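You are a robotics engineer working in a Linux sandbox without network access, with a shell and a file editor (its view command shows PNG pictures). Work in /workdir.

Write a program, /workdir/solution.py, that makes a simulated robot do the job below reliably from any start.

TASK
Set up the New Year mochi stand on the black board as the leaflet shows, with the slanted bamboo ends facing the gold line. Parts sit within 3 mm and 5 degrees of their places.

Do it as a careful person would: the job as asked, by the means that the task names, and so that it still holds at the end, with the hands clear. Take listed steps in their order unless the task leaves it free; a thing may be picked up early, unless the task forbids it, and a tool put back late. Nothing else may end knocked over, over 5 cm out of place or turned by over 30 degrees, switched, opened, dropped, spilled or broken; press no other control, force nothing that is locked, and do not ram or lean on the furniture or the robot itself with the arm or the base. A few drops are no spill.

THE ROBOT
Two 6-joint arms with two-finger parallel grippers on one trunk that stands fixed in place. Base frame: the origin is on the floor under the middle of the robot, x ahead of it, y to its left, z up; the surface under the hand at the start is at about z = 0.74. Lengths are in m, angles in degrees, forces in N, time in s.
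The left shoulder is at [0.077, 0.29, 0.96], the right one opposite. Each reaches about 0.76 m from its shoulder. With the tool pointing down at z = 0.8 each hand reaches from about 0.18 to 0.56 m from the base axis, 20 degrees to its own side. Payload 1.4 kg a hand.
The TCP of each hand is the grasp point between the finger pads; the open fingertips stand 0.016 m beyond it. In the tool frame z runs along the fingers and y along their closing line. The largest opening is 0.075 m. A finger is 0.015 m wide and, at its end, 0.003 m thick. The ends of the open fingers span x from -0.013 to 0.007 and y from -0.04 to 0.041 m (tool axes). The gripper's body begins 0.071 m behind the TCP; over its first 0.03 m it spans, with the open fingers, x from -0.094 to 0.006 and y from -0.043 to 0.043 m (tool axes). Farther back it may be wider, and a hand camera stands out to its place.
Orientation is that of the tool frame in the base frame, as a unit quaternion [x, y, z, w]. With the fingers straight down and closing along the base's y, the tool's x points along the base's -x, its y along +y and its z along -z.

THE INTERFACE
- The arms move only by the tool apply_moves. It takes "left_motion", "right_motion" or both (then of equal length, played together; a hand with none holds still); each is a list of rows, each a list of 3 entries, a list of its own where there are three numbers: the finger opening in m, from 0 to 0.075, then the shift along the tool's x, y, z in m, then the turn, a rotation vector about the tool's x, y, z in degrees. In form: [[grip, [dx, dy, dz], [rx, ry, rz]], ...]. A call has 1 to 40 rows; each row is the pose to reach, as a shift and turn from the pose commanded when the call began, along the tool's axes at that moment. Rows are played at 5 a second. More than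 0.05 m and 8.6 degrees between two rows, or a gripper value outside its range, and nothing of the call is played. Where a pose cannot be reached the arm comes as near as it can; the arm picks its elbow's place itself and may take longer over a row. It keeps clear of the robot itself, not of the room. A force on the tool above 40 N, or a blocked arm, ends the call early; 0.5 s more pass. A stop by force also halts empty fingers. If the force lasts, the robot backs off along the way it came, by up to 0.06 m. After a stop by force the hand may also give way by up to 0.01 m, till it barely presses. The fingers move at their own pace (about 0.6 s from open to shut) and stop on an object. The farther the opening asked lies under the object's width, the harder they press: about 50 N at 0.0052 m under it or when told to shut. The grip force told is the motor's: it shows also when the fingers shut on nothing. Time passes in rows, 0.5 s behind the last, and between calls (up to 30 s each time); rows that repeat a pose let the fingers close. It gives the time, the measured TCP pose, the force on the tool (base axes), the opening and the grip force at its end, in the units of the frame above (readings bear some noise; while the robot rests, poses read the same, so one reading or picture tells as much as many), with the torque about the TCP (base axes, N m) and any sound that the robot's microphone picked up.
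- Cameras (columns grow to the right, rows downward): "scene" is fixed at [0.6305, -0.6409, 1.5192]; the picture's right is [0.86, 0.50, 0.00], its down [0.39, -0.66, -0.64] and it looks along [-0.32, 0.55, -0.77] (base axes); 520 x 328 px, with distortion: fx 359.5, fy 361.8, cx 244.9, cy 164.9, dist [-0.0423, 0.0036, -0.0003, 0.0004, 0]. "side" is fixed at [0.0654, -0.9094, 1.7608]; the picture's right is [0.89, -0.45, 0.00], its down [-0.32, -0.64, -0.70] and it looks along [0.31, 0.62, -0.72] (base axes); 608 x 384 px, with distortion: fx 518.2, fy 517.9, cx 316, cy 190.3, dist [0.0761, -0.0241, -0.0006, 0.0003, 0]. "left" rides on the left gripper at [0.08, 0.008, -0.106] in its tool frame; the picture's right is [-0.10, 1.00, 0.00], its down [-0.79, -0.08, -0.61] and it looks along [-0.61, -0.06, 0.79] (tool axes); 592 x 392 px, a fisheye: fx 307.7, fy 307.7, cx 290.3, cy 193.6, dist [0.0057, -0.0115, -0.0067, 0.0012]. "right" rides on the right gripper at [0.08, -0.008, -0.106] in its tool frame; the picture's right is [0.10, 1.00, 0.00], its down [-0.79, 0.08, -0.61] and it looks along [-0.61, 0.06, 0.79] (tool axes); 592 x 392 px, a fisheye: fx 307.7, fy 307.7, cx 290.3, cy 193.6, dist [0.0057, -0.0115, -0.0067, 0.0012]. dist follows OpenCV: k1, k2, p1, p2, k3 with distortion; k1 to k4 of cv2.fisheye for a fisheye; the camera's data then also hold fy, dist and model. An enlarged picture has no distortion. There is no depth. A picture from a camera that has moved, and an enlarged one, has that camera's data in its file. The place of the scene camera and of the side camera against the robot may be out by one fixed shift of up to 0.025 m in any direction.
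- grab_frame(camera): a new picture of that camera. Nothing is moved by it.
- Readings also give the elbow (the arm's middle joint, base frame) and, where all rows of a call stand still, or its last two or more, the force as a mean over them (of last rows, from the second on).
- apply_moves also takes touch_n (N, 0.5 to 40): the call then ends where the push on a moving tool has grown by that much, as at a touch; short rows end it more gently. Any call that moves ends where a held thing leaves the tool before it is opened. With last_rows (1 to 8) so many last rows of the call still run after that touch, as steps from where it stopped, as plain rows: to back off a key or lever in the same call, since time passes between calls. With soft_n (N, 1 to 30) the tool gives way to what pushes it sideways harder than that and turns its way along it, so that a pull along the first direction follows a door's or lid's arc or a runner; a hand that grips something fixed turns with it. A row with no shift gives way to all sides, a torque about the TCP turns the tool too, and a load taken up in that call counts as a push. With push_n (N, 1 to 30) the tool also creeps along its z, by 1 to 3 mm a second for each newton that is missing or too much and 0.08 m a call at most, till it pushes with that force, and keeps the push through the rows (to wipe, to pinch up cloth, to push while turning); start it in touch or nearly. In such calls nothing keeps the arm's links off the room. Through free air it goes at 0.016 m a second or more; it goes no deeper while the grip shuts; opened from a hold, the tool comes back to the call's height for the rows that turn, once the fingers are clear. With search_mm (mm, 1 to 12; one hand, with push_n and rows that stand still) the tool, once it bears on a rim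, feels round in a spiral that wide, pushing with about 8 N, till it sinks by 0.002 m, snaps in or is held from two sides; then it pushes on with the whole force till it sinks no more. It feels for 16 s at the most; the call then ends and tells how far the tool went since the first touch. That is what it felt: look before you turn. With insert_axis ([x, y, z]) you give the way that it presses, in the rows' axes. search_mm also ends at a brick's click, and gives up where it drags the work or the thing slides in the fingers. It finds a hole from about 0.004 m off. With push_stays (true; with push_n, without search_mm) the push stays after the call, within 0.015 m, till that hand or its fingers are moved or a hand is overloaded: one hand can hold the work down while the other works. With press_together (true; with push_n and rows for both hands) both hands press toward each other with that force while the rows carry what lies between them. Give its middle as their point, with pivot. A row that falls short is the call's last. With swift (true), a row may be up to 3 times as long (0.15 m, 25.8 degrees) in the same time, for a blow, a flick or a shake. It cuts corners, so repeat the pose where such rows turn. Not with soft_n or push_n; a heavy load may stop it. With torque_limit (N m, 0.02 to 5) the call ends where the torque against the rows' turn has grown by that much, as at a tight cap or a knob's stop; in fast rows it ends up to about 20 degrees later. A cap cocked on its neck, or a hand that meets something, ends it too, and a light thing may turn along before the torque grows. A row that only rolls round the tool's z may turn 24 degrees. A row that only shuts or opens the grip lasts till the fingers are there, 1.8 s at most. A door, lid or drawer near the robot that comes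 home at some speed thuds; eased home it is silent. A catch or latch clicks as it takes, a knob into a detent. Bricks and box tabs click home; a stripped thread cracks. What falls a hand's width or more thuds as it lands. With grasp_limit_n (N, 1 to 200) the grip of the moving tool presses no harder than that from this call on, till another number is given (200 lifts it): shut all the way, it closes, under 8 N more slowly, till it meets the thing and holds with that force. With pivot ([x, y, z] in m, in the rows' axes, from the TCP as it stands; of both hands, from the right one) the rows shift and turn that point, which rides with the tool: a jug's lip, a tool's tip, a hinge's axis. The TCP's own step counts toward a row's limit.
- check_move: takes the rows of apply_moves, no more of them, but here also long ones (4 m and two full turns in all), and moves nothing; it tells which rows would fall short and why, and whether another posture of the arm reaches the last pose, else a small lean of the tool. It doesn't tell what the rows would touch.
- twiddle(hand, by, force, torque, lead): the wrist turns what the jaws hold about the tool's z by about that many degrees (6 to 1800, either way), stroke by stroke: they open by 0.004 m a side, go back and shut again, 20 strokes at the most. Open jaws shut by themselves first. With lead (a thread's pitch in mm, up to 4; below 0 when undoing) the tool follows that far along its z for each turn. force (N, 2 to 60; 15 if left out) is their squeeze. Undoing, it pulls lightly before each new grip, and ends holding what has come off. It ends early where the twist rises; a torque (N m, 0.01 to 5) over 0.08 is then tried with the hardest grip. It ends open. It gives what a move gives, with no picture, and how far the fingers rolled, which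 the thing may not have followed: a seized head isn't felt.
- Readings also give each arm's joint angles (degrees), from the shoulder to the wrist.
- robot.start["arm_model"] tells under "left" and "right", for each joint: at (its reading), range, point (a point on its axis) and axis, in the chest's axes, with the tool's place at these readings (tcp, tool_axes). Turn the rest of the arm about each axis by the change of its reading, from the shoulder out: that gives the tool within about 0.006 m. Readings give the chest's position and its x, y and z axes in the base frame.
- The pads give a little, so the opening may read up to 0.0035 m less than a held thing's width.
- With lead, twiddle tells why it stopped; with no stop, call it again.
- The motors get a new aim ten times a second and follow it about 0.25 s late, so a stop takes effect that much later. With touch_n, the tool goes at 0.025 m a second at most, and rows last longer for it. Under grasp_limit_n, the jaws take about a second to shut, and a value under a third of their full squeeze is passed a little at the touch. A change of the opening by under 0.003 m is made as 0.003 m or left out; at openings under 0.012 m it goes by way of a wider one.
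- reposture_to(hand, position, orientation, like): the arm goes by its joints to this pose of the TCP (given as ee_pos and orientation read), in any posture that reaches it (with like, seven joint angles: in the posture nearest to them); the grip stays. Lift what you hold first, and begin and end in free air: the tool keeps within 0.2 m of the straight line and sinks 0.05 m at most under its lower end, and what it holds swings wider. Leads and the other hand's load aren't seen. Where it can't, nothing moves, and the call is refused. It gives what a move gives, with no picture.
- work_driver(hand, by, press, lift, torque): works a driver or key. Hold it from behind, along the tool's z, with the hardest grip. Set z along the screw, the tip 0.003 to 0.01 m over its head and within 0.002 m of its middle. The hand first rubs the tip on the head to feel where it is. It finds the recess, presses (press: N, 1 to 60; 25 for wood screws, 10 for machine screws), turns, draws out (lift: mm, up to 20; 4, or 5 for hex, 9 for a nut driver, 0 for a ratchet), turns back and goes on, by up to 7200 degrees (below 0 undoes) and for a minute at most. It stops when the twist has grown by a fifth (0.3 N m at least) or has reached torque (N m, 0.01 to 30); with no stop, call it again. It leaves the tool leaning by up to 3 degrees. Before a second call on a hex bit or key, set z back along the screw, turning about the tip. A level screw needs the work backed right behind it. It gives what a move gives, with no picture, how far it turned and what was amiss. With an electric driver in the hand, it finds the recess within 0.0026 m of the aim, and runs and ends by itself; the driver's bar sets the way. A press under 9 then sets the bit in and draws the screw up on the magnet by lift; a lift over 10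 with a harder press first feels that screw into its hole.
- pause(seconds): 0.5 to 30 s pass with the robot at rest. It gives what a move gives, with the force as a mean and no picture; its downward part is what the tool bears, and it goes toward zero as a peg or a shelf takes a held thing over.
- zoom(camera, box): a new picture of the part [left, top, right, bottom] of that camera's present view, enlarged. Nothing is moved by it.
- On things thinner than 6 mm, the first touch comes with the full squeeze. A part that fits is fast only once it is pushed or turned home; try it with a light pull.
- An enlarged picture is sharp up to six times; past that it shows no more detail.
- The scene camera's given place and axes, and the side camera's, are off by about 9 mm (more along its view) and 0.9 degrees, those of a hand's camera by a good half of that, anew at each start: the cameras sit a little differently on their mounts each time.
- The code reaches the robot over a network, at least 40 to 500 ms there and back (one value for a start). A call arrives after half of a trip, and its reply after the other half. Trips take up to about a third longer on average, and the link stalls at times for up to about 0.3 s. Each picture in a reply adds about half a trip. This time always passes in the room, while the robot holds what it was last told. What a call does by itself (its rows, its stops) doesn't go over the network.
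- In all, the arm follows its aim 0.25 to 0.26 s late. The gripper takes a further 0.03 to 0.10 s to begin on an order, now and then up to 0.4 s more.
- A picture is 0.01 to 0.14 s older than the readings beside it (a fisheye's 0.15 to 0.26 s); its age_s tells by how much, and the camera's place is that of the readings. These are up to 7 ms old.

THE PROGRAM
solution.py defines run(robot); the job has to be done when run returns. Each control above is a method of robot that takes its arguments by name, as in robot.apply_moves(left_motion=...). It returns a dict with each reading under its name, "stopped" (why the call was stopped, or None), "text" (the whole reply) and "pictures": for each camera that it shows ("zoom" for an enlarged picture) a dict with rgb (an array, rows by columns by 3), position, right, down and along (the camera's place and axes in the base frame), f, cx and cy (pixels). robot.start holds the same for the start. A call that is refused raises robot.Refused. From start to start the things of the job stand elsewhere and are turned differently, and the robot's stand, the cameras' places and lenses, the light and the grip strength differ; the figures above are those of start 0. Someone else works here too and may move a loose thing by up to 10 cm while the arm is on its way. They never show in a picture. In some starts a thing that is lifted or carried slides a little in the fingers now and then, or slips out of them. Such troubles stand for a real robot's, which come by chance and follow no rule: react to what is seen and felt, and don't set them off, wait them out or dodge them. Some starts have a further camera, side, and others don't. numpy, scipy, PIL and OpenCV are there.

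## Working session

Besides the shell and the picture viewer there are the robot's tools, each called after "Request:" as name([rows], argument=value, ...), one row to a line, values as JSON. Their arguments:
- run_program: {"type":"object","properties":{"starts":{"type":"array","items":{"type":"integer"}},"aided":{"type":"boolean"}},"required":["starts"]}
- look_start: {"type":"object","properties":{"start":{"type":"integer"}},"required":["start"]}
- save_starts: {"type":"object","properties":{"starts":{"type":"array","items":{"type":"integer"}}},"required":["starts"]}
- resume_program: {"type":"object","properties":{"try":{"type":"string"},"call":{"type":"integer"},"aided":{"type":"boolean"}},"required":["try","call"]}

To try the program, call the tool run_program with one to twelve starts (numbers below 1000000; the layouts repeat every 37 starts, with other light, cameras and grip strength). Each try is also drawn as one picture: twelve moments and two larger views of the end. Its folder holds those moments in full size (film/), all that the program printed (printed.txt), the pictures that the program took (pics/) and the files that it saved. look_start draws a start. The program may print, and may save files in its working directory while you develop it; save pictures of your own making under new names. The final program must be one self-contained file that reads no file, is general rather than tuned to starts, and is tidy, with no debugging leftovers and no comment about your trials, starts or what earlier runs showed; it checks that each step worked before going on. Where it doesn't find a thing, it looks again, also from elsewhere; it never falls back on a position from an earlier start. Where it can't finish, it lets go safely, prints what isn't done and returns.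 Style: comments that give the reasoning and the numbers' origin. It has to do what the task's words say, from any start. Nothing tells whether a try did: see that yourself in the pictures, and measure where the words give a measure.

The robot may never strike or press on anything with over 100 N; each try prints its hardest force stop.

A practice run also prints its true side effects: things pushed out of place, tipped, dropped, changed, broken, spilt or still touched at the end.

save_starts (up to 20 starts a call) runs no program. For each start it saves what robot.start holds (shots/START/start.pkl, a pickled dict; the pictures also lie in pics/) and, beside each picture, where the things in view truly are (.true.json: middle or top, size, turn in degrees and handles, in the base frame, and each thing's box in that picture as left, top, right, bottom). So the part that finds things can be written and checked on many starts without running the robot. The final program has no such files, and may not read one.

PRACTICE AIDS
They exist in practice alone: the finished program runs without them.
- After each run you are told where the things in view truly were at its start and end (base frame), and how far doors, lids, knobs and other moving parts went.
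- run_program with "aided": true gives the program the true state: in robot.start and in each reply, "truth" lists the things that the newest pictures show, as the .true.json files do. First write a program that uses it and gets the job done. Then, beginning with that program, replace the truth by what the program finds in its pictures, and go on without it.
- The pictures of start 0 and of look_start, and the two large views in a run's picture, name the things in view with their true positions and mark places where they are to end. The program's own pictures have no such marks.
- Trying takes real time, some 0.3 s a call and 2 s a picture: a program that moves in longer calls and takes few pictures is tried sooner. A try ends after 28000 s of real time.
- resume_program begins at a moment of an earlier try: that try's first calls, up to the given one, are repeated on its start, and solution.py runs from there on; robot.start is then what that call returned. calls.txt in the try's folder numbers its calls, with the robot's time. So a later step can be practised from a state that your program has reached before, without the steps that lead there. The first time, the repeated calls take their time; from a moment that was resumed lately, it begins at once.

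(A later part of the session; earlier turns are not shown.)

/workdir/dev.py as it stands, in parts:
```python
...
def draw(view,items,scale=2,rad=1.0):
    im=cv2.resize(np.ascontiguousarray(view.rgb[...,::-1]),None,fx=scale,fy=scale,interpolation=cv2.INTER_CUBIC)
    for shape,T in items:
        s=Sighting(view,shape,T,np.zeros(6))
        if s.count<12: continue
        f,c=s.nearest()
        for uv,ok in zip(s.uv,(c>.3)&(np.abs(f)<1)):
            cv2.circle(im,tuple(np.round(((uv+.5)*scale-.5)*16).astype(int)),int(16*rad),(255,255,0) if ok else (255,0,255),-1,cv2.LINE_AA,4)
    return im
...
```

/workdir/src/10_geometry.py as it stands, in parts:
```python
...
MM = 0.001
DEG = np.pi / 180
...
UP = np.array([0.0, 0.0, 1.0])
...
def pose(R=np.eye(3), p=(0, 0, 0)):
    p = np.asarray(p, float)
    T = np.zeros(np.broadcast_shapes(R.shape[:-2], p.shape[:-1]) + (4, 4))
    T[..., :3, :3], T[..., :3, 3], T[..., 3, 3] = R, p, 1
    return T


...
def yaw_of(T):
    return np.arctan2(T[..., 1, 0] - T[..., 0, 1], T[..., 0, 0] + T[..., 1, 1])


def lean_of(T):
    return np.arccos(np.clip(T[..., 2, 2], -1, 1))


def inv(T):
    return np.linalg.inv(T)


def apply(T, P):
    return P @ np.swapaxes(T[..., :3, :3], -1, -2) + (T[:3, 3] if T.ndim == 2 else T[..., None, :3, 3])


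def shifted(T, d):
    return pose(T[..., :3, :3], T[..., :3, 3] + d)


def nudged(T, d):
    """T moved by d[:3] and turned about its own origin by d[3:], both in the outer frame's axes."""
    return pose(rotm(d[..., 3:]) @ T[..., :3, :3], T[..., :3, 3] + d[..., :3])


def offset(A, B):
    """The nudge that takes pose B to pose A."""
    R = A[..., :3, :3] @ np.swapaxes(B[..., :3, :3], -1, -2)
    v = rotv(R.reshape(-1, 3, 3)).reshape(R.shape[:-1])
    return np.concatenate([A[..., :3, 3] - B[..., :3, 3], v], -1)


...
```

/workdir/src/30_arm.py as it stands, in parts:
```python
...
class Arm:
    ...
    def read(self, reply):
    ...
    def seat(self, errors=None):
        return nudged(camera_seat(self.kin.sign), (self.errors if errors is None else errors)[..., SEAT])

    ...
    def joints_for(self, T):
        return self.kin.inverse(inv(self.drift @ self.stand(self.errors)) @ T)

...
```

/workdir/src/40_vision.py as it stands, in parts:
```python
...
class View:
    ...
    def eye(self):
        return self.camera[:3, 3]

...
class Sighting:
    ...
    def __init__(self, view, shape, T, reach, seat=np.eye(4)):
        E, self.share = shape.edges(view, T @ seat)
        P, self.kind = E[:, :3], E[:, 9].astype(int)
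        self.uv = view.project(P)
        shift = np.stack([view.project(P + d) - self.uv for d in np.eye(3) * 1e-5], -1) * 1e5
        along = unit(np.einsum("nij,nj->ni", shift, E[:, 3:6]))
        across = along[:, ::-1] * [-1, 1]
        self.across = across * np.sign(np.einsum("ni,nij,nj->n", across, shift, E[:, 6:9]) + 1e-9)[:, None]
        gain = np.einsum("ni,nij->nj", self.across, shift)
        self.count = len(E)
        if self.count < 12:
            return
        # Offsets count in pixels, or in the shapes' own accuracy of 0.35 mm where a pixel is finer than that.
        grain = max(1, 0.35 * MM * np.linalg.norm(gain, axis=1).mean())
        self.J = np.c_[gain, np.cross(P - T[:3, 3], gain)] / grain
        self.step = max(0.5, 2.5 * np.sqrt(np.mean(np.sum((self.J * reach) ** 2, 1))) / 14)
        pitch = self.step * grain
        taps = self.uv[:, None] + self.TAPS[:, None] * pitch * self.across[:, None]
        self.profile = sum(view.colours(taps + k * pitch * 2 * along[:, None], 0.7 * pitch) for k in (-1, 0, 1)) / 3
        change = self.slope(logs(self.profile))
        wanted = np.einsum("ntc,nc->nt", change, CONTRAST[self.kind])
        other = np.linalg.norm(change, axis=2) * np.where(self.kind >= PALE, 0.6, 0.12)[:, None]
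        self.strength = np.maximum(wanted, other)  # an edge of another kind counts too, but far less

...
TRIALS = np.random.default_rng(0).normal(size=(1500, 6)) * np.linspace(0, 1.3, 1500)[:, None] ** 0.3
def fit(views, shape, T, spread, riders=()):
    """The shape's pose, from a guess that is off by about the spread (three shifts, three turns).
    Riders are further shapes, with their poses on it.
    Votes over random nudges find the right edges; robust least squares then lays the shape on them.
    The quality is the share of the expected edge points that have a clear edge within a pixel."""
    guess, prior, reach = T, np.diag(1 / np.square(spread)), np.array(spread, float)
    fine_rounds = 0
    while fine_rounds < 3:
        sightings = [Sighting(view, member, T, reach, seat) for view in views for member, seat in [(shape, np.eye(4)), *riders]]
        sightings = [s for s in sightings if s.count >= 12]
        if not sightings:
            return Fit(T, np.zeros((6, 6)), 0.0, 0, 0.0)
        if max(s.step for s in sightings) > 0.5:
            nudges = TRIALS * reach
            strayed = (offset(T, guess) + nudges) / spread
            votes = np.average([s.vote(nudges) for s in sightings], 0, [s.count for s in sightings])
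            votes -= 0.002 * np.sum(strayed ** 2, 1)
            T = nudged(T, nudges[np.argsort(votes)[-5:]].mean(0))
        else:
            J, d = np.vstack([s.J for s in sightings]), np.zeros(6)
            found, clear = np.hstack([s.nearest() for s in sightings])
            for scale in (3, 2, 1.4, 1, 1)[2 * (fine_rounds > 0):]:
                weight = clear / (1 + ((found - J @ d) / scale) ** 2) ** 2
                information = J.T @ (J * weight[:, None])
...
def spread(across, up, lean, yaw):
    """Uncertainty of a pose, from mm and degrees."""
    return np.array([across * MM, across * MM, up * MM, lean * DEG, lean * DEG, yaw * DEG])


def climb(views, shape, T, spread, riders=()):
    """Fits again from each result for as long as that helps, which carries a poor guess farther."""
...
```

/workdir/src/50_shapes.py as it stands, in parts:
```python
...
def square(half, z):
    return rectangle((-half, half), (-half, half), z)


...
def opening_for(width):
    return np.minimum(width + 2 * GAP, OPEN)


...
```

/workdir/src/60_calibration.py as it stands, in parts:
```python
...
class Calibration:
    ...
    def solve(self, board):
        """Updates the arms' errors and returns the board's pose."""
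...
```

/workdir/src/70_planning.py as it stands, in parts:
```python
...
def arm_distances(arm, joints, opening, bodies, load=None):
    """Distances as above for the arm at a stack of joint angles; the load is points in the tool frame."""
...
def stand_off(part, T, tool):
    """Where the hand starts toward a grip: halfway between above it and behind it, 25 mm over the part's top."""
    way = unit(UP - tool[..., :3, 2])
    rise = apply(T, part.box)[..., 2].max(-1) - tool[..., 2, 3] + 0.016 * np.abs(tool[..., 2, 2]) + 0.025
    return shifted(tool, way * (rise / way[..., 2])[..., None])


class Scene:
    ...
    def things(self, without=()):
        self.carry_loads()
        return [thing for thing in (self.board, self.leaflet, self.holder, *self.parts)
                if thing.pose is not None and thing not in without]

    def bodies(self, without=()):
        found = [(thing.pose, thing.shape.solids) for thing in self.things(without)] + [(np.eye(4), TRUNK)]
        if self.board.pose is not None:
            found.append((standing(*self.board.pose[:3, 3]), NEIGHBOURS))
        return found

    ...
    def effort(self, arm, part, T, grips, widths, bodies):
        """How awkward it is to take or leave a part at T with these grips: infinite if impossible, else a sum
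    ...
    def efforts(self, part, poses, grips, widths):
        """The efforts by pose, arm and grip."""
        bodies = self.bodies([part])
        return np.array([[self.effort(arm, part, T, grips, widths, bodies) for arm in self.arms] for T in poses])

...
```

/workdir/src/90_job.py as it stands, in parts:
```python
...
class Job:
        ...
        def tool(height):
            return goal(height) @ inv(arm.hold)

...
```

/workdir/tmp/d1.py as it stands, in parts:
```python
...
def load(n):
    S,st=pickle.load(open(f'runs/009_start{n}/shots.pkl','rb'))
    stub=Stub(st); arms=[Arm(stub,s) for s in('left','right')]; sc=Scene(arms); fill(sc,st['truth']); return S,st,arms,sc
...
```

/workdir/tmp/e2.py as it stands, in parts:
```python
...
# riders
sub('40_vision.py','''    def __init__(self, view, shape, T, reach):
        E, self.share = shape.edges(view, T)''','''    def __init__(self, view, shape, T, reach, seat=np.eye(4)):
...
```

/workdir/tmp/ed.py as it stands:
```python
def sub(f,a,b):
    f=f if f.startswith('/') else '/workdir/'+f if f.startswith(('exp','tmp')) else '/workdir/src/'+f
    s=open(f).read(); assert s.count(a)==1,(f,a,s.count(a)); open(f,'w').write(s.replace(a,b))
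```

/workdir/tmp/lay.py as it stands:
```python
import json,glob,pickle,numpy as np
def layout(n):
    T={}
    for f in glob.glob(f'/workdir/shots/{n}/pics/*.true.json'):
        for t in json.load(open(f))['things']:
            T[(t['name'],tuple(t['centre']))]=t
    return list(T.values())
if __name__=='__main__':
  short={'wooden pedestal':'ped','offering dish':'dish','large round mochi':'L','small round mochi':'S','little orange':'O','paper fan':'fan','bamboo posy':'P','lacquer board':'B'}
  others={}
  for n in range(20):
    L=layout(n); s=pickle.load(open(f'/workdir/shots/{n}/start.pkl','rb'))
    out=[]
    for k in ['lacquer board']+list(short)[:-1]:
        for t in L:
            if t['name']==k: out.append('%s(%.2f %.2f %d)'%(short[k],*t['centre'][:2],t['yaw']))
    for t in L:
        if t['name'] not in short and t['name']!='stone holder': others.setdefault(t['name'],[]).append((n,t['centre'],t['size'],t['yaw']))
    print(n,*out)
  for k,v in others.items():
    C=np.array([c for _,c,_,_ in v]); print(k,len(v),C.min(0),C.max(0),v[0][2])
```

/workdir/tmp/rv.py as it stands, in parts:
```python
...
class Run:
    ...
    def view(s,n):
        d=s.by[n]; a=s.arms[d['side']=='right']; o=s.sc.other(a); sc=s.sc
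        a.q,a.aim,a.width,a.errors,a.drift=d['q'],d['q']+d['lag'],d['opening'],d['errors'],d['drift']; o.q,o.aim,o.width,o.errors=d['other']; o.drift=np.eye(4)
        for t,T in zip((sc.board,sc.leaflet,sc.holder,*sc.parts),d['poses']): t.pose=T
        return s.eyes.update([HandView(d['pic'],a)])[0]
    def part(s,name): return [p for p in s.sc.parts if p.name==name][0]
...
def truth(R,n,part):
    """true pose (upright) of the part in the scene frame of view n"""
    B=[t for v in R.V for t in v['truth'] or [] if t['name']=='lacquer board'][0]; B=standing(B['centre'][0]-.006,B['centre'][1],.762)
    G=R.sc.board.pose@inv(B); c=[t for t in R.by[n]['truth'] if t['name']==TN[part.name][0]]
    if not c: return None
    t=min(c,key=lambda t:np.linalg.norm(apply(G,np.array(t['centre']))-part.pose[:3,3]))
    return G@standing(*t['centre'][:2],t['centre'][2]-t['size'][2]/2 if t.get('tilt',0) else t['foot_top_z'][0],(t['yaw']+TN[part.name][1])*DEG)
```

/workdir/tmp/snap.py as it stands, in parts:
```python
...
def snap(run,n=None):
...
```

View /workdir/runs/021_start4/film.png

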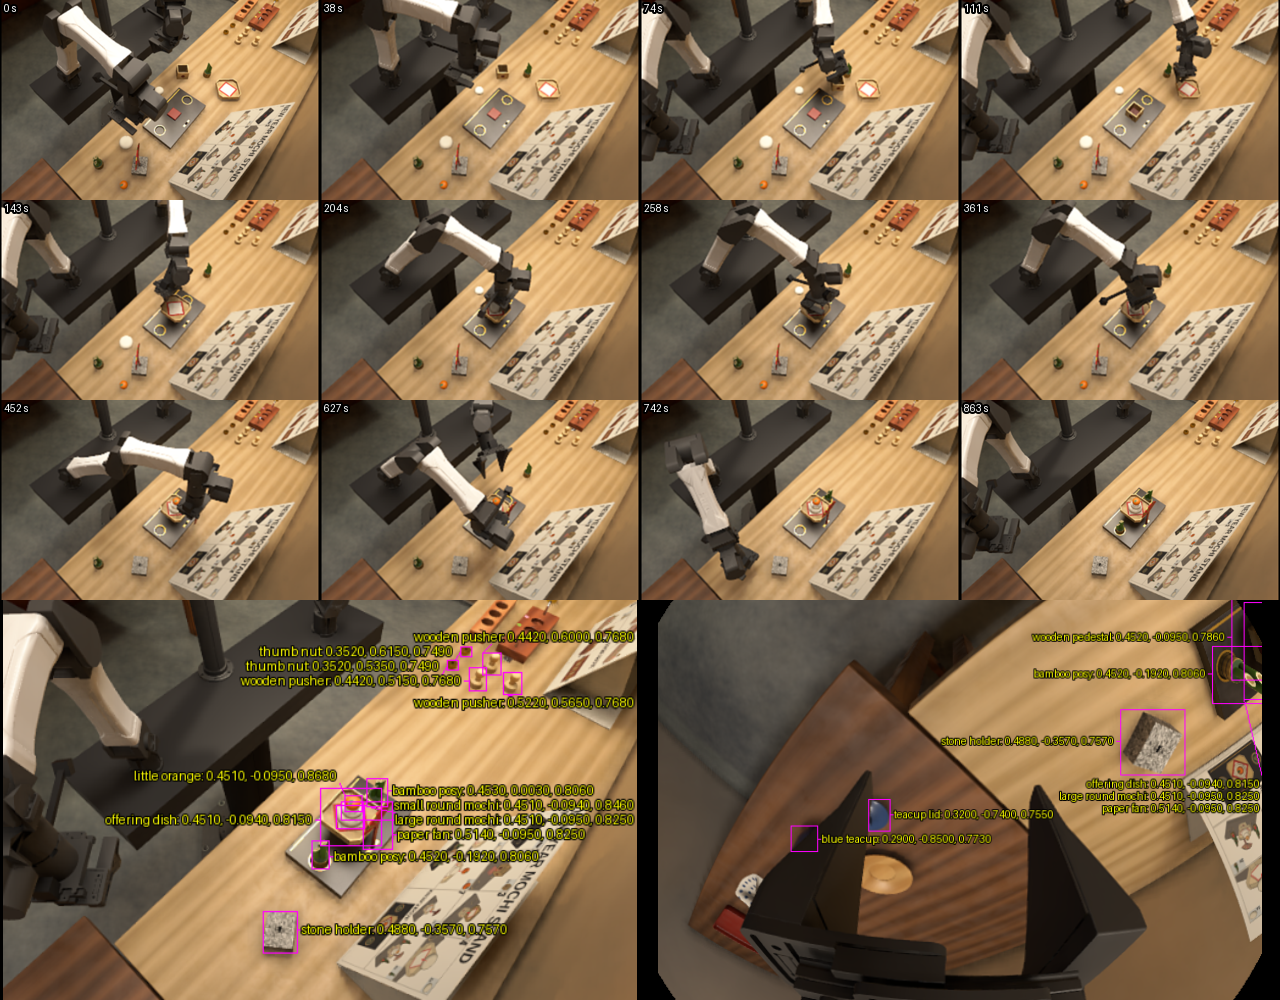

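```bash
cd /workdir && cat > tmp/n5.py <<'E'
import sys,glob,re,numpy as np,collections
A=collections.defaultdict(list)
for d in sorted(sum([glob.glob(f'/workdir/runs/{r}_start*') for r in sys.argv[1:]],[])):
    L=open(d+'/log.txt').read().split('\n'); inhand=None; nn=0
    for i,l in enumerate(L):
        if l.startswith('PLAN'): name=re.match(r'PLAN (.*) @',l).group(1); board='-22.0]' not in l
        if 'approach' in l: nn=0
        if 'nudge' in l: nn+=1
        if l.startswith('  measure') and 'NONE' not in l: inhand=l
        if 'SEATED True' in l and board:
            post=[x for x in L[i:i+7] if x.startswith('  measure')]
            if not post or 'NONE' in post[0]: continue
            v=lambda s:np.array(re.search(r'\[(.*?)\]',s).group(1).replace('|','').split(),float)
            et=lambda s:(re.search(r'est-truth (.*)',s) or [0,''])[1]
            A[name].append((v(l),v(post[0])))
            if name in('large mochi','small mochi','orange'): print(d[14:].ljust(12),name[:5],nn,'held',v(l)[:3],'after',v(post[0])[:3],'| in hand',re.search(r'q\S+',inhand)[0],et(inhand),'| after',et(post[0]))
for k,a in A.items():
    a=np.array(a); print(k,len(a),'held',a[:,0].mean(0).round(1),a[:,0].std(0).round(1),'after',a[:,1].mean(0).round(1),a[:,1].std(0).round(1),'diff',(a[:,1]-a[:,0]).std(0).round(1)[:2])
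E
python3 tmp/n5.py 016 017 020 021 | sort -k2,2 -s | cut -c1-210
```

```text
016_start0   large 1 held [-0.3  0.6  2.7] after [-2.9  1.   0.8] | in hand q0.57 2.0 -0.4 z-0.1 yaw 0.0 lean 0.9/2 | after 0.1 0.9 z0.3 yaw 0.0 lean 0.4/0
016_start0   large 1 held [-0.1 -0.6  0.1] after [-1.5 -1.5  1. ] | in hand q0.91 0.8 -0.1 z-0.1 yaw 0.0 lean 0.6/0 | after -0.6 0.5 z0.5 yaw 0.0 lean 0.9/0
016_start0   large 4 held [-0.8  0.4 -0.5] after [-2.   0.5  0.8] | in hand q0.95 1.7 0.4 z-0.0 yaw 0.0 lean 1.4/1 | after 0.1 0.6 z0.3 yaw 0.0 lean 0.4/0
016_start0   large 0 held [ 0.3 -0.7  1.6] after [-2.2 -0.3  1. ] | in hand q0.85 1.4 0.2 z-0.2 yaw 0.0 lean 0.9/0 | after -0.0 0.8 z0.5 yaw 0.0 lean 0.5/0
017_start1   large 1 held [-0.5 -0.1  0.8] after [-0.4  0.1  1.1] | in hand q1.00 2.9 0.6 z0.1 yaw 0.0 lean 0.3/1 | after -0.4 0.2 z0.6 yaw 0.0 lean 0.1/0
020_start1   large 1 held [-0.6 -0.6  0.7] after [-0.3 -0.3  1.1] | in hand q1.00 6.0 0.6 z-0.6 yaw 0.0 lean 0.2/2 | after -0.3 0.7 z0.6 yaw 0.0 lean 0.2/0
021_start0   large 2 held [-0.3 -0.5  2. ] after [ 0.4 -1.4  1.4] | in hand q0.84 6.3 0.7 z-2.2 yaw 0.0 lean 0.5/6 | after -0.3 -0.2 z0.9 yaw 0.0 lean 0.5/0
021_start2   large 4 held [ 0.6 -1.3  2.8] after [ 0.5 -2.6  1.2] | in hand q0.93 3.8 0.7 z0.1 yaw 0.0 lean 0.6/2 | after 0.2 0.6 z0.7 yaw 0.0 lean 1.7/0
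021_start2   large 2 held [-0.4 -0.4  1.7] after [-0.8 -0.9  1.5] | in hand q0.97 -0.9 0.8 z1.5 yaw 0.0 lean 0.4/1 | after -0.3 0.7 z1.0 yaw 0.0 lean 0.6/0
021_start4   large 4 held [-0.6  0.7 -0.3] after [-2.  -0.   1.5] | in hand q0.54 -0.5 3.6 z-3.7 yaw 0.0 lean 0.2/0 | after -0.3 0.6 z1.0 yaw 0.0 lean 0.2/0
021_start4   large 1 held [-0.7 -0.2  1.6] after [-1.1 -0.5  1.5] | in hand q0.96 0.3 2.4 z0.6 yaw 0.0 lean 0.9/1 | after 0.1 -0.1 z1.0 yaw 0.0 lean 1.1/0
021_start4   large 4 held [-0.4 -0.2  1.4] after [-0.3 -1.3  1.7] | in hand q0.97 -0.0 0.1 z1.3 yaw 0.0 lean 1.3/1 | after 0.5 -1.6 z1.2 yaw 0.0 lean 1.8/0
021_start5   large 4 held [ 0.4 -0.8  0.2] after [-0.  -0.7  0.8] | in hand q0.90 6.3 0.6 z-0.1 yaw 0.0 lean 0.8/5 | after -1.1 -0.0 z0.3 yaw 0.0 lean 1.8/0
016_start0   orang 4 held [-0.9  0.1 -0.6] after [ 0.3  0.8 -0.2] | in hand q0.95 0.7 -0.5 z-2.0 yaw -0.2 lean 0.8/1 | after 0.3 -0.2 z-0.7 yaw -0.5 lean 0.3/0
017_start1   orang 1 held [-0.2 -0.2  2.6] after [ 0.9 -0.1 -0.4] | in hand q1.00 0.2 1.9 z-3.2 yaw -0.2 lean 2.2/3 | after -0.6 1.3 z-0.9 yaw 0.1 lean 0.3/0
020_start1   orang 0 held [ 0.4 -0.1  2.1] after [-0.3 -1.7  0.1] | in hand q0.93 0.4 0.7 z1.5 yaw 0.0 lean 0.8/2 | after 0.7 0.4 z-0.4 yaw 0.2 lean 0.0/0
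021_start0   orang 1 held [ 0.4 -0.3  2. ] after [ 0.4 -1.   0.1] | in hand q0.98 0.3 -1.5 z-2.6 yaw 0.5 lean 1.0/0 | after 0.3 -0.7 z-0.4 yaw -0.3 lean 0.2/0
021_start2   orang 4 held [0.4 0.9 0.1] after [0.5 0.9 0.1] | in hand q0.90 1.6 2.2 z-0.2 yaw -0.1 lean 0.4/1 | after 0.6 0.9 z-0.4 yaw 0.4 lean 0.6/0
021_start4   orang 0 held [ 0.2 -0.2  2.3] after [ 0.3 -0.2  0.4] | in hand q0.88 1.1 2.0 z-0.3 yaw 1.5 lean 0.1/0 | after 0.7 0.1 z-0.1 yaw 1.3 lean 0.9/0
021_start5   orang 1 held [-0.5 -0.3  2.7] after [-0.5 -1.9 -0.3] | in hand q0.98 0.3 -0.4 z-1.7 yaw 0.3 lean 0.2/1 | after -0.3 -0.2 z-0.8 yaw -0.1 lean 0.2/0
021_start5   orang 4 held [-0.5 -0.5  2.5] after [-0.9 -0.4 -0.3] | in hand q0.91 0.0 0.3 z-0.2 yaw -0.8 lean 1.9/1 | after -0.4 0.4 z-0.8 yaw -0.5 lean 0.5/0
016_start0   small 2 held [-0.1 -0.   1.2] after [-3.3 -1.2  1.4] | in hand q0.61 2.8 1.2 z-0.6 yaw 0.0 lean 1.3/0 | after -0.2 0.8 z0.9 yaw 0.0 lean 0.2/0
016_start0   small 0 held [-0.3 -0.4  1.7] after [-1.3 -0.   1.5] | in hand q0.81 0.9 0.7 z0.5 yaw 0.0 lean 0.3/0 | after -0.4 1.0 z1.0 yaw 0.0 lean 0.4/0
017_start1   small 1 held [0.3 0.4 1.4] after [0.1 2.2 1.4] | in hand q0.73 1.8 -0.4 z0.8 yaw 0.0 lean 1.1/2 | after -1.2 -0.0 z0.9 yaw 0.0 lean 2.5/0
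020_start1   small 0 held [0.1 0.1 2.7] after [ 0.2 -0.1  1.5] | in hand q0.82 1.7 2.0 z0.8 yaw 0.0 lean 0.3/2 | after -0.4 0.5 z1.0 yaw 0.0 lean 2.8/0
021_start0   small 1 held [ 0.5 -0.3  2.4] after [-0.3 -0.9  1.5] | in hand q0.98 0.1 -0.1 z1.1 yaw 0.0 lean 0.7/1 | after -1.2 -0.7 z1.0 yaw 0.0 lean 1.7/0
021_start2   small 1 held [0.4 0.4 1.3] after [0.4 0.4 2. ] | in hand q0.88 4.1 6.5 z-1.1 yaw 0.0 lean 0.5/3 | after 0.1 -0.3 z1.5 yaw 0.0 lean 1.0/0
021_start4   small 2 held [-0.  -0.3  2.1] after [-0.9 -1.5  1.7] | in hand q0.97 2.1 2.0 z-0.4 yaw 0.0 lean 0.4/1 | after 0.2 -0.6 z1.2 yaw 0.0 lean 1.9/0
021_start4   small 4 held [ 0.2 -0.   3.1] after [0.4 0.9 1.9] | in hand q0.96 2.2 1.7 z0.6 yaw 0.0 lean 1.8/3 | after 0.4 -1.0 z1.4 yaw 0.0 lean 1.9/0
021_start5   small 0 held [-0.4 -0.5  1.6] after [1.  0.2 1.1] | in hand q0.89 0.4 0.5 z1.1 yaw 0.0 lean 0.6/1 | after -1.4 0.4 z0.6 yaw 0.0 lean 3.1/0
016_start16  large 1 held [-0.3  0.2  0.7] after [-0.4  0.2  1.1] | in hand q0.92 0.3 -0.1 z0.5 yaw 0.0 lean 0.4/0 | after -0.4 0.2 z0.6 yaw 0.0 lean 0.1/0
017_start16  large 3 held [0.5 0.5 1.5] after [0.7 2.4 1. ] | in hand q0.77 1.9 -1.0 z1.1 yaw 0.0 lean 0.7/2 | after 0.4 0.5 z0.5 yaw 0.0 lean 1.4/0
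017_start16  large 1 held [-0.5 -0.1  2. ] after [-0.8 -0.9  1.5] | in hand q0.89 1.9 0.4 z1.6 yaw 0.0 lean 1.3/1 | after 0.5 0.4 z1.0 yaw 0.0 lean 0.9/0
017_start18  large 4 held [ 0.5 -0.5  1.2] after [ 1.2 -0.1  1.1] | in hand q0.78 0.8 0.3 z0.8 yaw 0.0 lean 0.3/1 | after -0.4 0.2 z0.6 yaw 0.0 lean 0.1/0
020_start16  large 1 held [ 0.4 -0.5  2.9] after [-0.2 -1.2  1.1] | in hand q0.95 -0.8 0.7 z1.3 yaw 0.0 lean 1.3/1 | after -0.2 0.8 z0.6 yaw 0.0 lean 0.1/0
020_start18  large 0 held [0.5 0.7 2.4] after [ 1.3 -1.7  1.4] | in hand q0.87 -1.0 -0.2 z1.7 yaw 0.0 lean 2.1/1 | after 0.1 -0.1 z0.9 yaw 0.0 lean 0.4/0
020_start18  large 1 held [-0.6  0.3  1.2] after [-0.2  0.1  1.3] | in hand q0.99 3.0 -0.4 z1.2 yaw 0.0 lean 2.1/3 | after -1.0 0.2 z0.8 yaw 0.0 lean 1.9/0
021_start18  large 1 held [-0.4  0.1  2.1] after [-1.3  2.7  1. ] | in hand q0.70 0.5 -2.3 z1.1 yaw 0.0 lean 1.6/1 | after 0.2 0.5 z0.5 yaw 0.0 lean 0.2/0
016_start16  orang 2 held [0.1 0.1 1.1] after [-2.   1.  -0.5] | in hand q0.79 2.9 -0.4 z-2.5 yaw 3.9 lean 1.2/1 | after 0.8 -0.0 z-1.0 yaw 1.3 lean 0.8/0
016_start16  orang 4 held [0.1 0.1 3.2] after [-0.3 -0.2  0.1] | in hand q0.87 1.3 1.3 z0.1 yaw 0.5 lean 1.5/1 | after 0.6 0.8 z-0.4 yaw -0.3 lean 0.3/0
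017_start16  orang 4 held [ 0.2 -0.5  3.1] after [ 0.5 -1.3  0. ] | in hand q0.75 3.8 0.4 z-1.6 yaw 1.9 lean 2.5/1 | after 1.7 0.8 z-0.5 yaw 1.2 lean 0.2/0
017_start18  orang 2 held [-0.3  0.4  1.2] after [-0.8 -0.5  0.1] | in hand q0.73 1.2 0.9 z0.1 yaw 0.2 lean 1.1/2 | after -0.1 0.7 z-0.4 yaw 0.2 lean 0.9/0
020_start16  orang 2 held [0.3 0.1 2.8] after [-0.1 -0.1 -0.6] | in hand q0.71 2.6 0.1 z-2.4 yaw 1.9 lean 2.1/0 | after 0.8 0.9 z-1.1 yaw 1.0 lean 0.2/0
020_start18  orang 0 held [-0.6 -0.1  1.2] after [1.3 0.  0.3] | in hand q0.80 2.3 0.6 z0.2 yaw -3.3 lean 1.1/0 | after 1.1 0.4 z-0.2 yaw -0.4 lean 0.3/0
016_start16  small 1 held [-0.  -0.2  1.4] after [-1.3 -0.3  1.4] | in hand q0.78 1.2 -0.8 z0.9 yaw 0.0 lean 0.9/0 | after -0.5 -0.5 z0.9 yaw 0.0 lean 1.7/0
017_start16  small 0 held [-0.4 -0.3  2.8] after [0.4 0.  2.1] | in hand q0.96 1.3 -0.1 z1.9 yaw 0.0 lean 0.2/1 | after 1.4 -0.3 z1.6 yaw 0.0 lean 1.3/0
017_start18  small 2 held [0.3 0.4 0.7] after [0.1 0.4 1.2] | in hand q0.95 1.3 -0.4 z0.4 yaw 0.0 lean 2.6/1 | after -0.1 0.7 z0.7 yaw 0.0 lean 0.3/0
020_start16  small 2 held [ 0.5 -0.3  0.9] after [-0.1 -0.8  1.3] | in hand q0.91 0.1 0.5 z1.3 yaw 0.0 lean 0.3/0 | after -0.1 -0.6 z0.8 yaw 0.0 lean 1.6/0
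020_start18  small 3 held [-0.6 -0.3  0.9] after [-0.6 -1.9  1.6] | in hand q0.95 1.6 -1.1 z0.5 yaw 0.0 lean 0.9/0 | after 0.5 -0.1 z1.1 yaw 0.0 lean 0.5/0
020_start18  small 3 held [-0.4  0.5  2.1] after [ 0.7 -0.2  1.9] | in hand q0.89 3.4 -1.9 z-0.5 yaw 0.0 lean 1.4/1 | after -0.6 1.2 z1.4 yaw 0.0 lean 2.1/0
fan 11 held [ 0.8  0.4  0.7  0.3 -0.1 -0.2] [0.6 0.9 0.7 0.3 0.3 0.3] after [ 0.2  0.1  0.9  0.1  0.8 -0.5] [0.8 0.5 0.4 0.3 1.4 1.4] diff [0.8 0.6]
posy 11 held [ 0.4  0.1  0.8  0.  -0.1 -0.4] [0.7 0.6 0.4 0.3 0.2 0.5] after [ 0.5  0.3  0.7  0.1  0.2 -0.6] [0.6 0.8 0.5 0.3 0.4 1. ] diff [0.5 0.4]
orange 14 held [-0.1 -0.   1.9  0.1 -0.  -0. ] [0.4 0.4 1.1 0.2 0.4 0.7] after [-0.1 -0.3 -0.1 -0.2 -0.2 -0.2] [0.8 0.9 0.3 0.2 0.3 1.4] diff [0.9 0.7]
pedestal 15 held [ 0.8 -0.1  1.   0.1 -0.2 -0. ] [0.3 0.3 2.2 0.2 0.2 0.3] after [ 0.5 -0.  -0.   0.  -0.1 -0. ] [0.2 0.3 0.3 0.1 0.1 0.3] diff [0.2 0.2]
dish 15 held [ 0.6 -0.   0.8 -0.1 -0.4  0. ] [0.5 0.6 0.4 0.3 0.4 0.2] after [ 0.5  0.1  0.6 -0.   0.   0.1] [0.5 0.6 0.3 0.1 0.2 0.2] diff [0.2 0.4]
large mochi 21 held [-0.2 -0.1  1.4 -0.   0.   0.1] [0.5 0.5 1.  0.3 0.2 0.7] after [-0.6 -0.3  1.2  0.1 -0.   0. ] [1.1 1.2 0.3 0.5 0.8 0. ] diff [0.9 1. ]
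small mochi 15 held [ 0.  -0.1  1.8  0.1 -0.1 -0.2] [0.3 0.3 0.7 0.3 0.3 0.7] after [-0.3 -0.2  1.6  0.8 -0.7  0. ] [1.  1.  0.3 1.  1.  0. ] diff [1.1 0.9]
```

```bash
cd /workdir && export PYTHONPATH=$PYTHONPATH:/workdir/tmp && cat tmp/snap.py; cat > tmp/n6.py <<'E'
from snap import *
job=snap('021_start5',173); sc=job.scene; p=sc.fan
print(p.pose[:3,3],yaw_of(p.pose)/DEG,sc.leaflet.pose[:3,3],yaw_of(sc.leaflet.pose)/DEG,sc.board.pose[:3,3])
a=sc.arms[1]
c0=sc.effort(a,p,p.pose,p.grips,p.widths,None); c1=sc.efforts(p,[p.pose],p.grips,p.widths)[0,1]
names=[t.name for t in sc.things([p])]
for g in np.nonzero(np.isfinite(c0))[0]:
    T=p.pose@p.grips[g]; q=a.joints_for(np.array([shifted(T,3*MM*UP),stand_off(p,p.pose,T)]))
    d=arm_distances(a,q,opening_for(p.widths[g]),sc.bodies([p])).min(0)
    print(g,np.round(p.grips[g][:3,3]/MM),'lean %d'%(lean_of(-T)/DEG),'%.1f %.1f'%(c0[g],c1[g]),np.round(q[0]/DEG),{n:round(x/MM) for n,x in zip(['table']+names+['trunk','nb'],d) if x<.02})
E
python3 tmp/n6.py; python3 - <<'E'
from lay import layout
import numpy as np
for n in range(20):
    L=layout(n); f=[t for t in L if t['name']=='paper fan'][0]; b=[t for t in L if t['name']=='lacquer board'][0]
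    far=max((np.hypot(t['centre'][0]-.077,abs(t['centre'][1])-.29),t['name']) for t in L if t['name'] in('wooden pedestal','offering dish','large round mochi','small round mochi','little orange','bamboo posy'))
    print(n,f['centre'][:2],f['yaw']+90,np.round(np.array(f['centre'][:2])-b['centre'][:2],3),'r %.3f'%np.hypot(f['centre'][0]-.077,abs(f['centre'][1])-.29),'%.3f %s'%far)
E
```

```text
from p1 import *
def snap(run,n=None):
    S=pickle.load(open(f'/workdir/runs/{run}/snaps.pkl','rb')); S=S[-1] if n is None else [s for s in S if s['n']==n][0]
    st=pickle.load(open(f'/workdir/runs/{run}/views.pkl','rb'))[1]
    job=Job(Stub(st)); sc=job.scene
    for a,d in zip(job.arms,S['arms']):
        a.__dict__.update(d); a.load=None if d['load'] is None else sc.parts[d['load']]
    for t,d in zip((sc.board,sc.leaflet,sc.holder,*sc.parts),S['things']): t.__dict__.update(d)
    return job
[ 0.696 -0.361  0.746] -14.512013655289804 [ 0.812 -0.025  0.74 ] 8.841122626017698 [ 0.545 -0.089  0.762]
130 [-10.   0.  75.] lean 60 0.2 inf [ -2.  54.  83. -15. 100.   6.] {'posy': 0}
131 [-10.   0.  74.] lean 70 0.3 inf [ -2.  55.  92. -35. 102.   4.] {'table': 11, 'posy': -1}
132 [-10.   0.  81.] lean 75 0.4 inf [ -2.  55.  95. -44. 102.   3.] {'table': 7, 'posy': -5}
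0 [0.547, -0.341] -32.0 [ 0.089 -0.246] r 0.473 0.413 wooden pedestal
1 [0.583, -0.207] 0.0 [ 0.075 -0.262] r 0.513 0.460 offering dish
2 [0.526, -0.325] -6.0 [ 0.018 -0.28 ] r 0.450 0.468 offering dish
3 [0.493, -0.302] -27.0 [ 0.035 -0.307] r 0.416 0.530 small round mochi
4 [0.486, -0.358] 35.0 [ 0.028 -0.263] r 0.415 0.497 offering dish
5 [0.696, -0.369] -14.0 [ 0.138 -0.274] r 0.624 0.524 offering dish
6 [0.583, -0.213] -1.0 [ 0.075 -0.268] r 0.512 0.584 wooden pedestal
7 [0.547, -0.241] -20.0 [ 0.089 -0.196] r 0.473 0.375 wooden pedestal
8 [0.491, -0.342] -18.0 [ 0.033 -0.247] r 0.417 0.526 large round mochi
9 [0.529, -0.24] -11.0 [ 0.071 -0.195] r 0.455 0.435 offering dish
10 [0.588, -0.319] -24.0 [ 0.13  -0.274] r 0.512 0.435 offering dish
11 [0.638, -0.27] -5.0 [ 0.13  -0.275] r 0.561 0.475 bamboo posy
12 [0.584, -0.201] 7.0 [ 0.076 -0.256] r 0.515 0.481 offering dish
13 [0.603, -0.324] 33.0 [ 0.145 -0.279] r 0.527 0.443 bamboo posy
14 [0.551, -0.333] -29.0 [ 0.093 -0.288] r 0.476 0.484 large round mochi
15 [0.613, -0.335] -32.0 [ 0.055 -0.24 ] r 0.538 0.528 offering dish
16 [0.448, -0.237] -9.0 [-0.01  -0.192] r 0.375 0.584 large round mochi
17 [0.528, -0.244] 6.0 [ 0.02  -0.249] r 0.453 0.615 little orange
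18 [0.502, -0.196] -26.0 [-0.006 -0.201] r 0.435 0.610 bamboo posy
19 [0.51, -0.204] 1.0 [ 0.052 -0.309] r 0.441 0.537 offering dish
```

```bash
cd /workdir && export PYTHONPATH=$PYTHONPATH:/workdir/tmp && python3 - <<'E'
from ed import sub
f='40_vision.py'
sub(f,'np.sum((self.J * reach) ** 2, 1)','np.sum((self.J @ reach) ** 2, 1)')
sub(f,'''    """The shape's pose, from a guess that is off by about the spread (three shifts, three turns).
    Riders are further shapes, with their poses on it.''','''    """The shape's pose, from a guess that is off by about the spread. Riders are further shapes, with their poses on it.''')
sub(f,'guess, prior, reach = T, np.diag(1 / np.square(spread)), np.array(spread, float)','guess, prior, reach = T, inv(spread @ spread.T), spread.copy()')
sub(f,'''            nudges = TRIALS * reach
            strayed = (offset(T, guess) + nudges) / spread
''','''            nudges = TRIALS @ reach.T
            strayed = (offset(T, guess) + nudges) @ inv(spread).T
''')
sub(f,'''    """Uncertainty of a pose, from mm and degrees."""
    return np.array([across * MM, across * MM, up * MM, lean * DEG, lean * DEG, yaw * DEG])
''','''    """Uncertainty of a pose, from mm and degrees: each column is a nudge by which it is likely to be off."""
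    return np.diag([across * MM, across * MM, up * MM, lean * DEG, lean * DEG, yaw * DEG])


def spread_about(T, frame, shifts, turns):
    """The same for a pose that shifts along the axes of another frame, and turns about them."""
    axes = frame[:3, :3]
    return np.block([[axes * shifts * MM, np.cross(axes.T, (T - frame)[:3, 3]).T * turns * DEG],
                     [np.zeros((3, 3)), axes * turns * DEG]])
''')
E
sed -i 's/Sighting(view,shape,T,np.zeros(6))/Sighting(view,shape,T,np.zeros((6,6)))/' dev.py
cat > tmp/n7.py <<'E'
# board registration variants, judged by parts at rest after release
from rv import *
import re
def variants(R,n_wholes,n_closes,part,kind):
    sc=R.sc; closes=[]; qs=[]
    for nw,nc in zip(n_wholes,n_closes):
        v=R.view(nw); arm=v.arm; board=sc.board
        for p in sc.parts[:2]: p.done=p.pose is not None and np.linalg.norm((p.pose-board.pose)[:2,3])<.006 and p is not part
        riders=[(p.shape,inv(board.pose)@p.pose) for p in sc.parts[:2] if p.done]
        arm.drift=np.eye(4); cam0=v.tool()@arm.seat(); tool0=v.tool(); arm.drift=R.by[nw]['drift']
        found=climb([v],board.shape,board.pose,spread(3,3,.7,.7),riders)
        if 'alone' in kind and riders:
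            f2=fit([v],board.shape,found.pose,spread(1.5,1.5,.4,.4))
            if f2.quality>.7 and f2.count>int(kind.split('alone')[1][:3]): found=f2
        seen=cam0@inv(v.camera)@found.pose   # the board as the arm without drift sees it
        if 'prior' in kind:
            a,b=map(float,kind.split('prior')[1].split('/'))
            S=spread_about(board.pose,tool0@pose(p=(0,0,-.1)),[a]*3,[b]*3)
            I=found.information*min(1,60/max(found.count,1))/.5**2
            d=np.linalg.solve(I+inv(S@S.T),I@offset(seen,board.pose)); seen=nudged(board.pose,d)
        D=board.pose@inv(seen); B=board.pose.copy()
        c=R.view(nc); c.arm.drift=D; G=sc.board.pose@inv(B); c.arm.drift=G@D
        # keep the close-up where the whole picture was
        c.camera=G@D@cam0; closes.append(c); qs.append(found.quality)
    f=climb(closes,part.shape,part.pose,spread(2,1.5,1.5,3)); f=fit(closes,part.shape,f.pose,spread(1,.75,.75,1.5))
    T=truth(R,n_closes[0],part)
    return (apply(f.pose,part.middle)-apply(T,part.middle))/MM
kinds=['riders','alone200','alone100','prior0.7/0.15','prior1/0.25','alone150 prior0.7/0.15','alone150 prior1/0.25']
out=collections.defaultdict(list)
for run in sys.argv[1:]:
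    R=Run(run); L=open(f'runs/{run}/log.txt').read().split('\n')
    if run=='021_start2': L=L[:[i for i,l in enumerate(L) if 'PLAN fan' in l][0]]
    for i,l in enumerate(L):
        if 'MISPLACED' in l and 'INSPECT' not in ' '.join(L[:i]):
            name=l.split('MISPLACED ')[1].rsplit(' ',1)[0]; n=int(re.search(r'@(\d+)',L[i-1])[1])
            if name in('pedestal','dish'): continue
            w,c=([n-3,n-2],[n-1,n]) if name=='fan' else ([n-1],[n])
            R.view(n); part=min((p for p in R.sc.parts if p.name==name),key=lambda p:np.linalg.norm(apply(R.by[n]['tool'],np.zeros(3))-p.pose[:3,3]))
            out[name].append([variants(R,w,c,part,k) for k in kinds])
pickle.dump((kinds,dict(out)),open(f'tmp/n7_{sys.argv[1]}.pkl','wb'))
E
(python3 tmp/n7.py 021_start0 021_start2 021_start4 017_start1 017_start16 & python3 tmp/n7.py 021_start5 020_start1 020_start16 020_start18 017_start18; wait); python3 - <<'E'
import pickle,glob,numpy as np,collections
np.set_printoptions(precision=2,suppress=True)
O=collections.defaultdict(list)
for f in glob.glob('/workdir/tmp/n7_*.pkl'):
    kinds,o=pickle.load(open(f,'rb'))
    for k,v in o.items(): O[k]+=v
for k,v in O.items():
    v=np.array(v); print(k,len(v))
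    for i,kind in enumerate(kinds): print('   ',kind.ljust(24),v[:,i].mean(0),v[:,i].std(0),np.abs(v[:,i,:2]).max().round(1))
E
```

```text
large mochi 15
    riders                   [-0.16  0.19  0.77] [0.46 0.58 0.25] 1.6
    alone200                 [-0.33  0.07  0.45] [0.35 0.54 0.35] 1.6
    alone100                 [-0.32  0.01  0.38] [0.36 0.54 0.28] 1.6
    prior0.7/0.15            [-0.17  0.19  0.75] [0.44 0.56 0.24] 1.6
    prior1/0.25              [-0.17  0.19  0.76] [0.44 0.57 0.25] 1.6
    alone150 prior0.7/0.15   [-0.22  0.09  0.41] [0.36 0.54 0.34] 1.6
    alone150 prior1/0.25     [-0.25  0.07  0.46] [0.36 0.54 0.33] 1.6
small mochi 12
    riders                   [-0.2  -0.09  1.1 ] [0.79 0.64 0.32] 1.4
    alone200                 [-0.2  -0.09  1.1 ] [0.79 0.64 0.32] 1.4
    alone100                 [-0.26 -0.19  0.77] [0.66 0.72 0.26] 1.3
    prior0.7/0.15            [-0.21 -0.09  1.06] [0.75 0.62 0.32] 1.4
    prior1/0.25              [-0.2  -0.09  1.08] [0.77 0.62 0.32] 1.4
    alone150 prior0.7/0.15   [-0.29  0.    0.96] [0.73 0.58 0.34] 1.4
    alone150 prior1/0.25     [-0.29 -0.    0.98] [0.74 0.59 0.33] 1.4
orange 11
    riders                   [ 0.41  0.43 -0.53] [0.68 0.52 0.3 ] 1.7
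    alone200                 [ 0.32  0.4  -0.64] [0.58 0.5  0.42] 1.2
    alone100                 [ 0.26  0.36 -0.72] [0.55 0.49 0.39] 1.2
    prior0.7/0.15            [ 0.42  0.43 -0.55] [0.63 0.48 0.29] 1.7
    prior1/0.25              [ 0.42  0.43 -0.54] [0.64 0.49 0.29] 1.7
    alone150 prior0.7/0.15   [ 0.4   0.38 -0.68] [0.54 0.45 0.36] 1.5
    alone150 prior1/0.25     [ 0.38  0.38 -0.69] [0.52 0.46 0.37] 1.4
fan 8
    riders                   [0.58 0.13 1.04] [1.11 0.61 0.21] 2.3
    alone200                 [0.35 0.29 1.13] [0.93 0.52 0.15] 1.6
    alone100                 [0.35 0.34 0.95] [0.95 0.53 0.2 ] 1.6
    prior0.7/0.15            [0.56 0.16 1.15] [1.08 0.54 0.11] 2.3
    prior1/0.25              [0.57 0.16 1.1 ] [1.09 0.54 0.12] 2.3
    alone150 prior0.7/0.15   [0.3  0.28 1.21] [0.95 0.47 0.16] 1.7
    alone150 prior1/0.25     [0.29 0.3  1.17] [0.95 0.47 0.15] 1.6
posy 9
    riders                   [-0.01  0.15  0.89] [0.61 0.74 0.36] 1.1
    alone200                 [-0.07  0.08  0.76] [0.62 0.64 0.35] 1.0
    alone100                 [-0.09  0.1   0.74] [0.59 0.64 0.37] 1.1
    prior0.7/0.15            [-0.03  0.14  0.95] [0.63 0.7  0.41] 1.0
    prior1/0.25              [-0.02  0.14  0.93] [0.62 0.72 0.4 ] 1.1
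    alone150 prior0.7/0.15   [-0.11  0.07  0.77] [0.64 0.62 0.41] 1.0
    alone150 prior1/0.25     [-0.1   0.08  0.76] [0.63 0.63 0.4 ] 1.0
```

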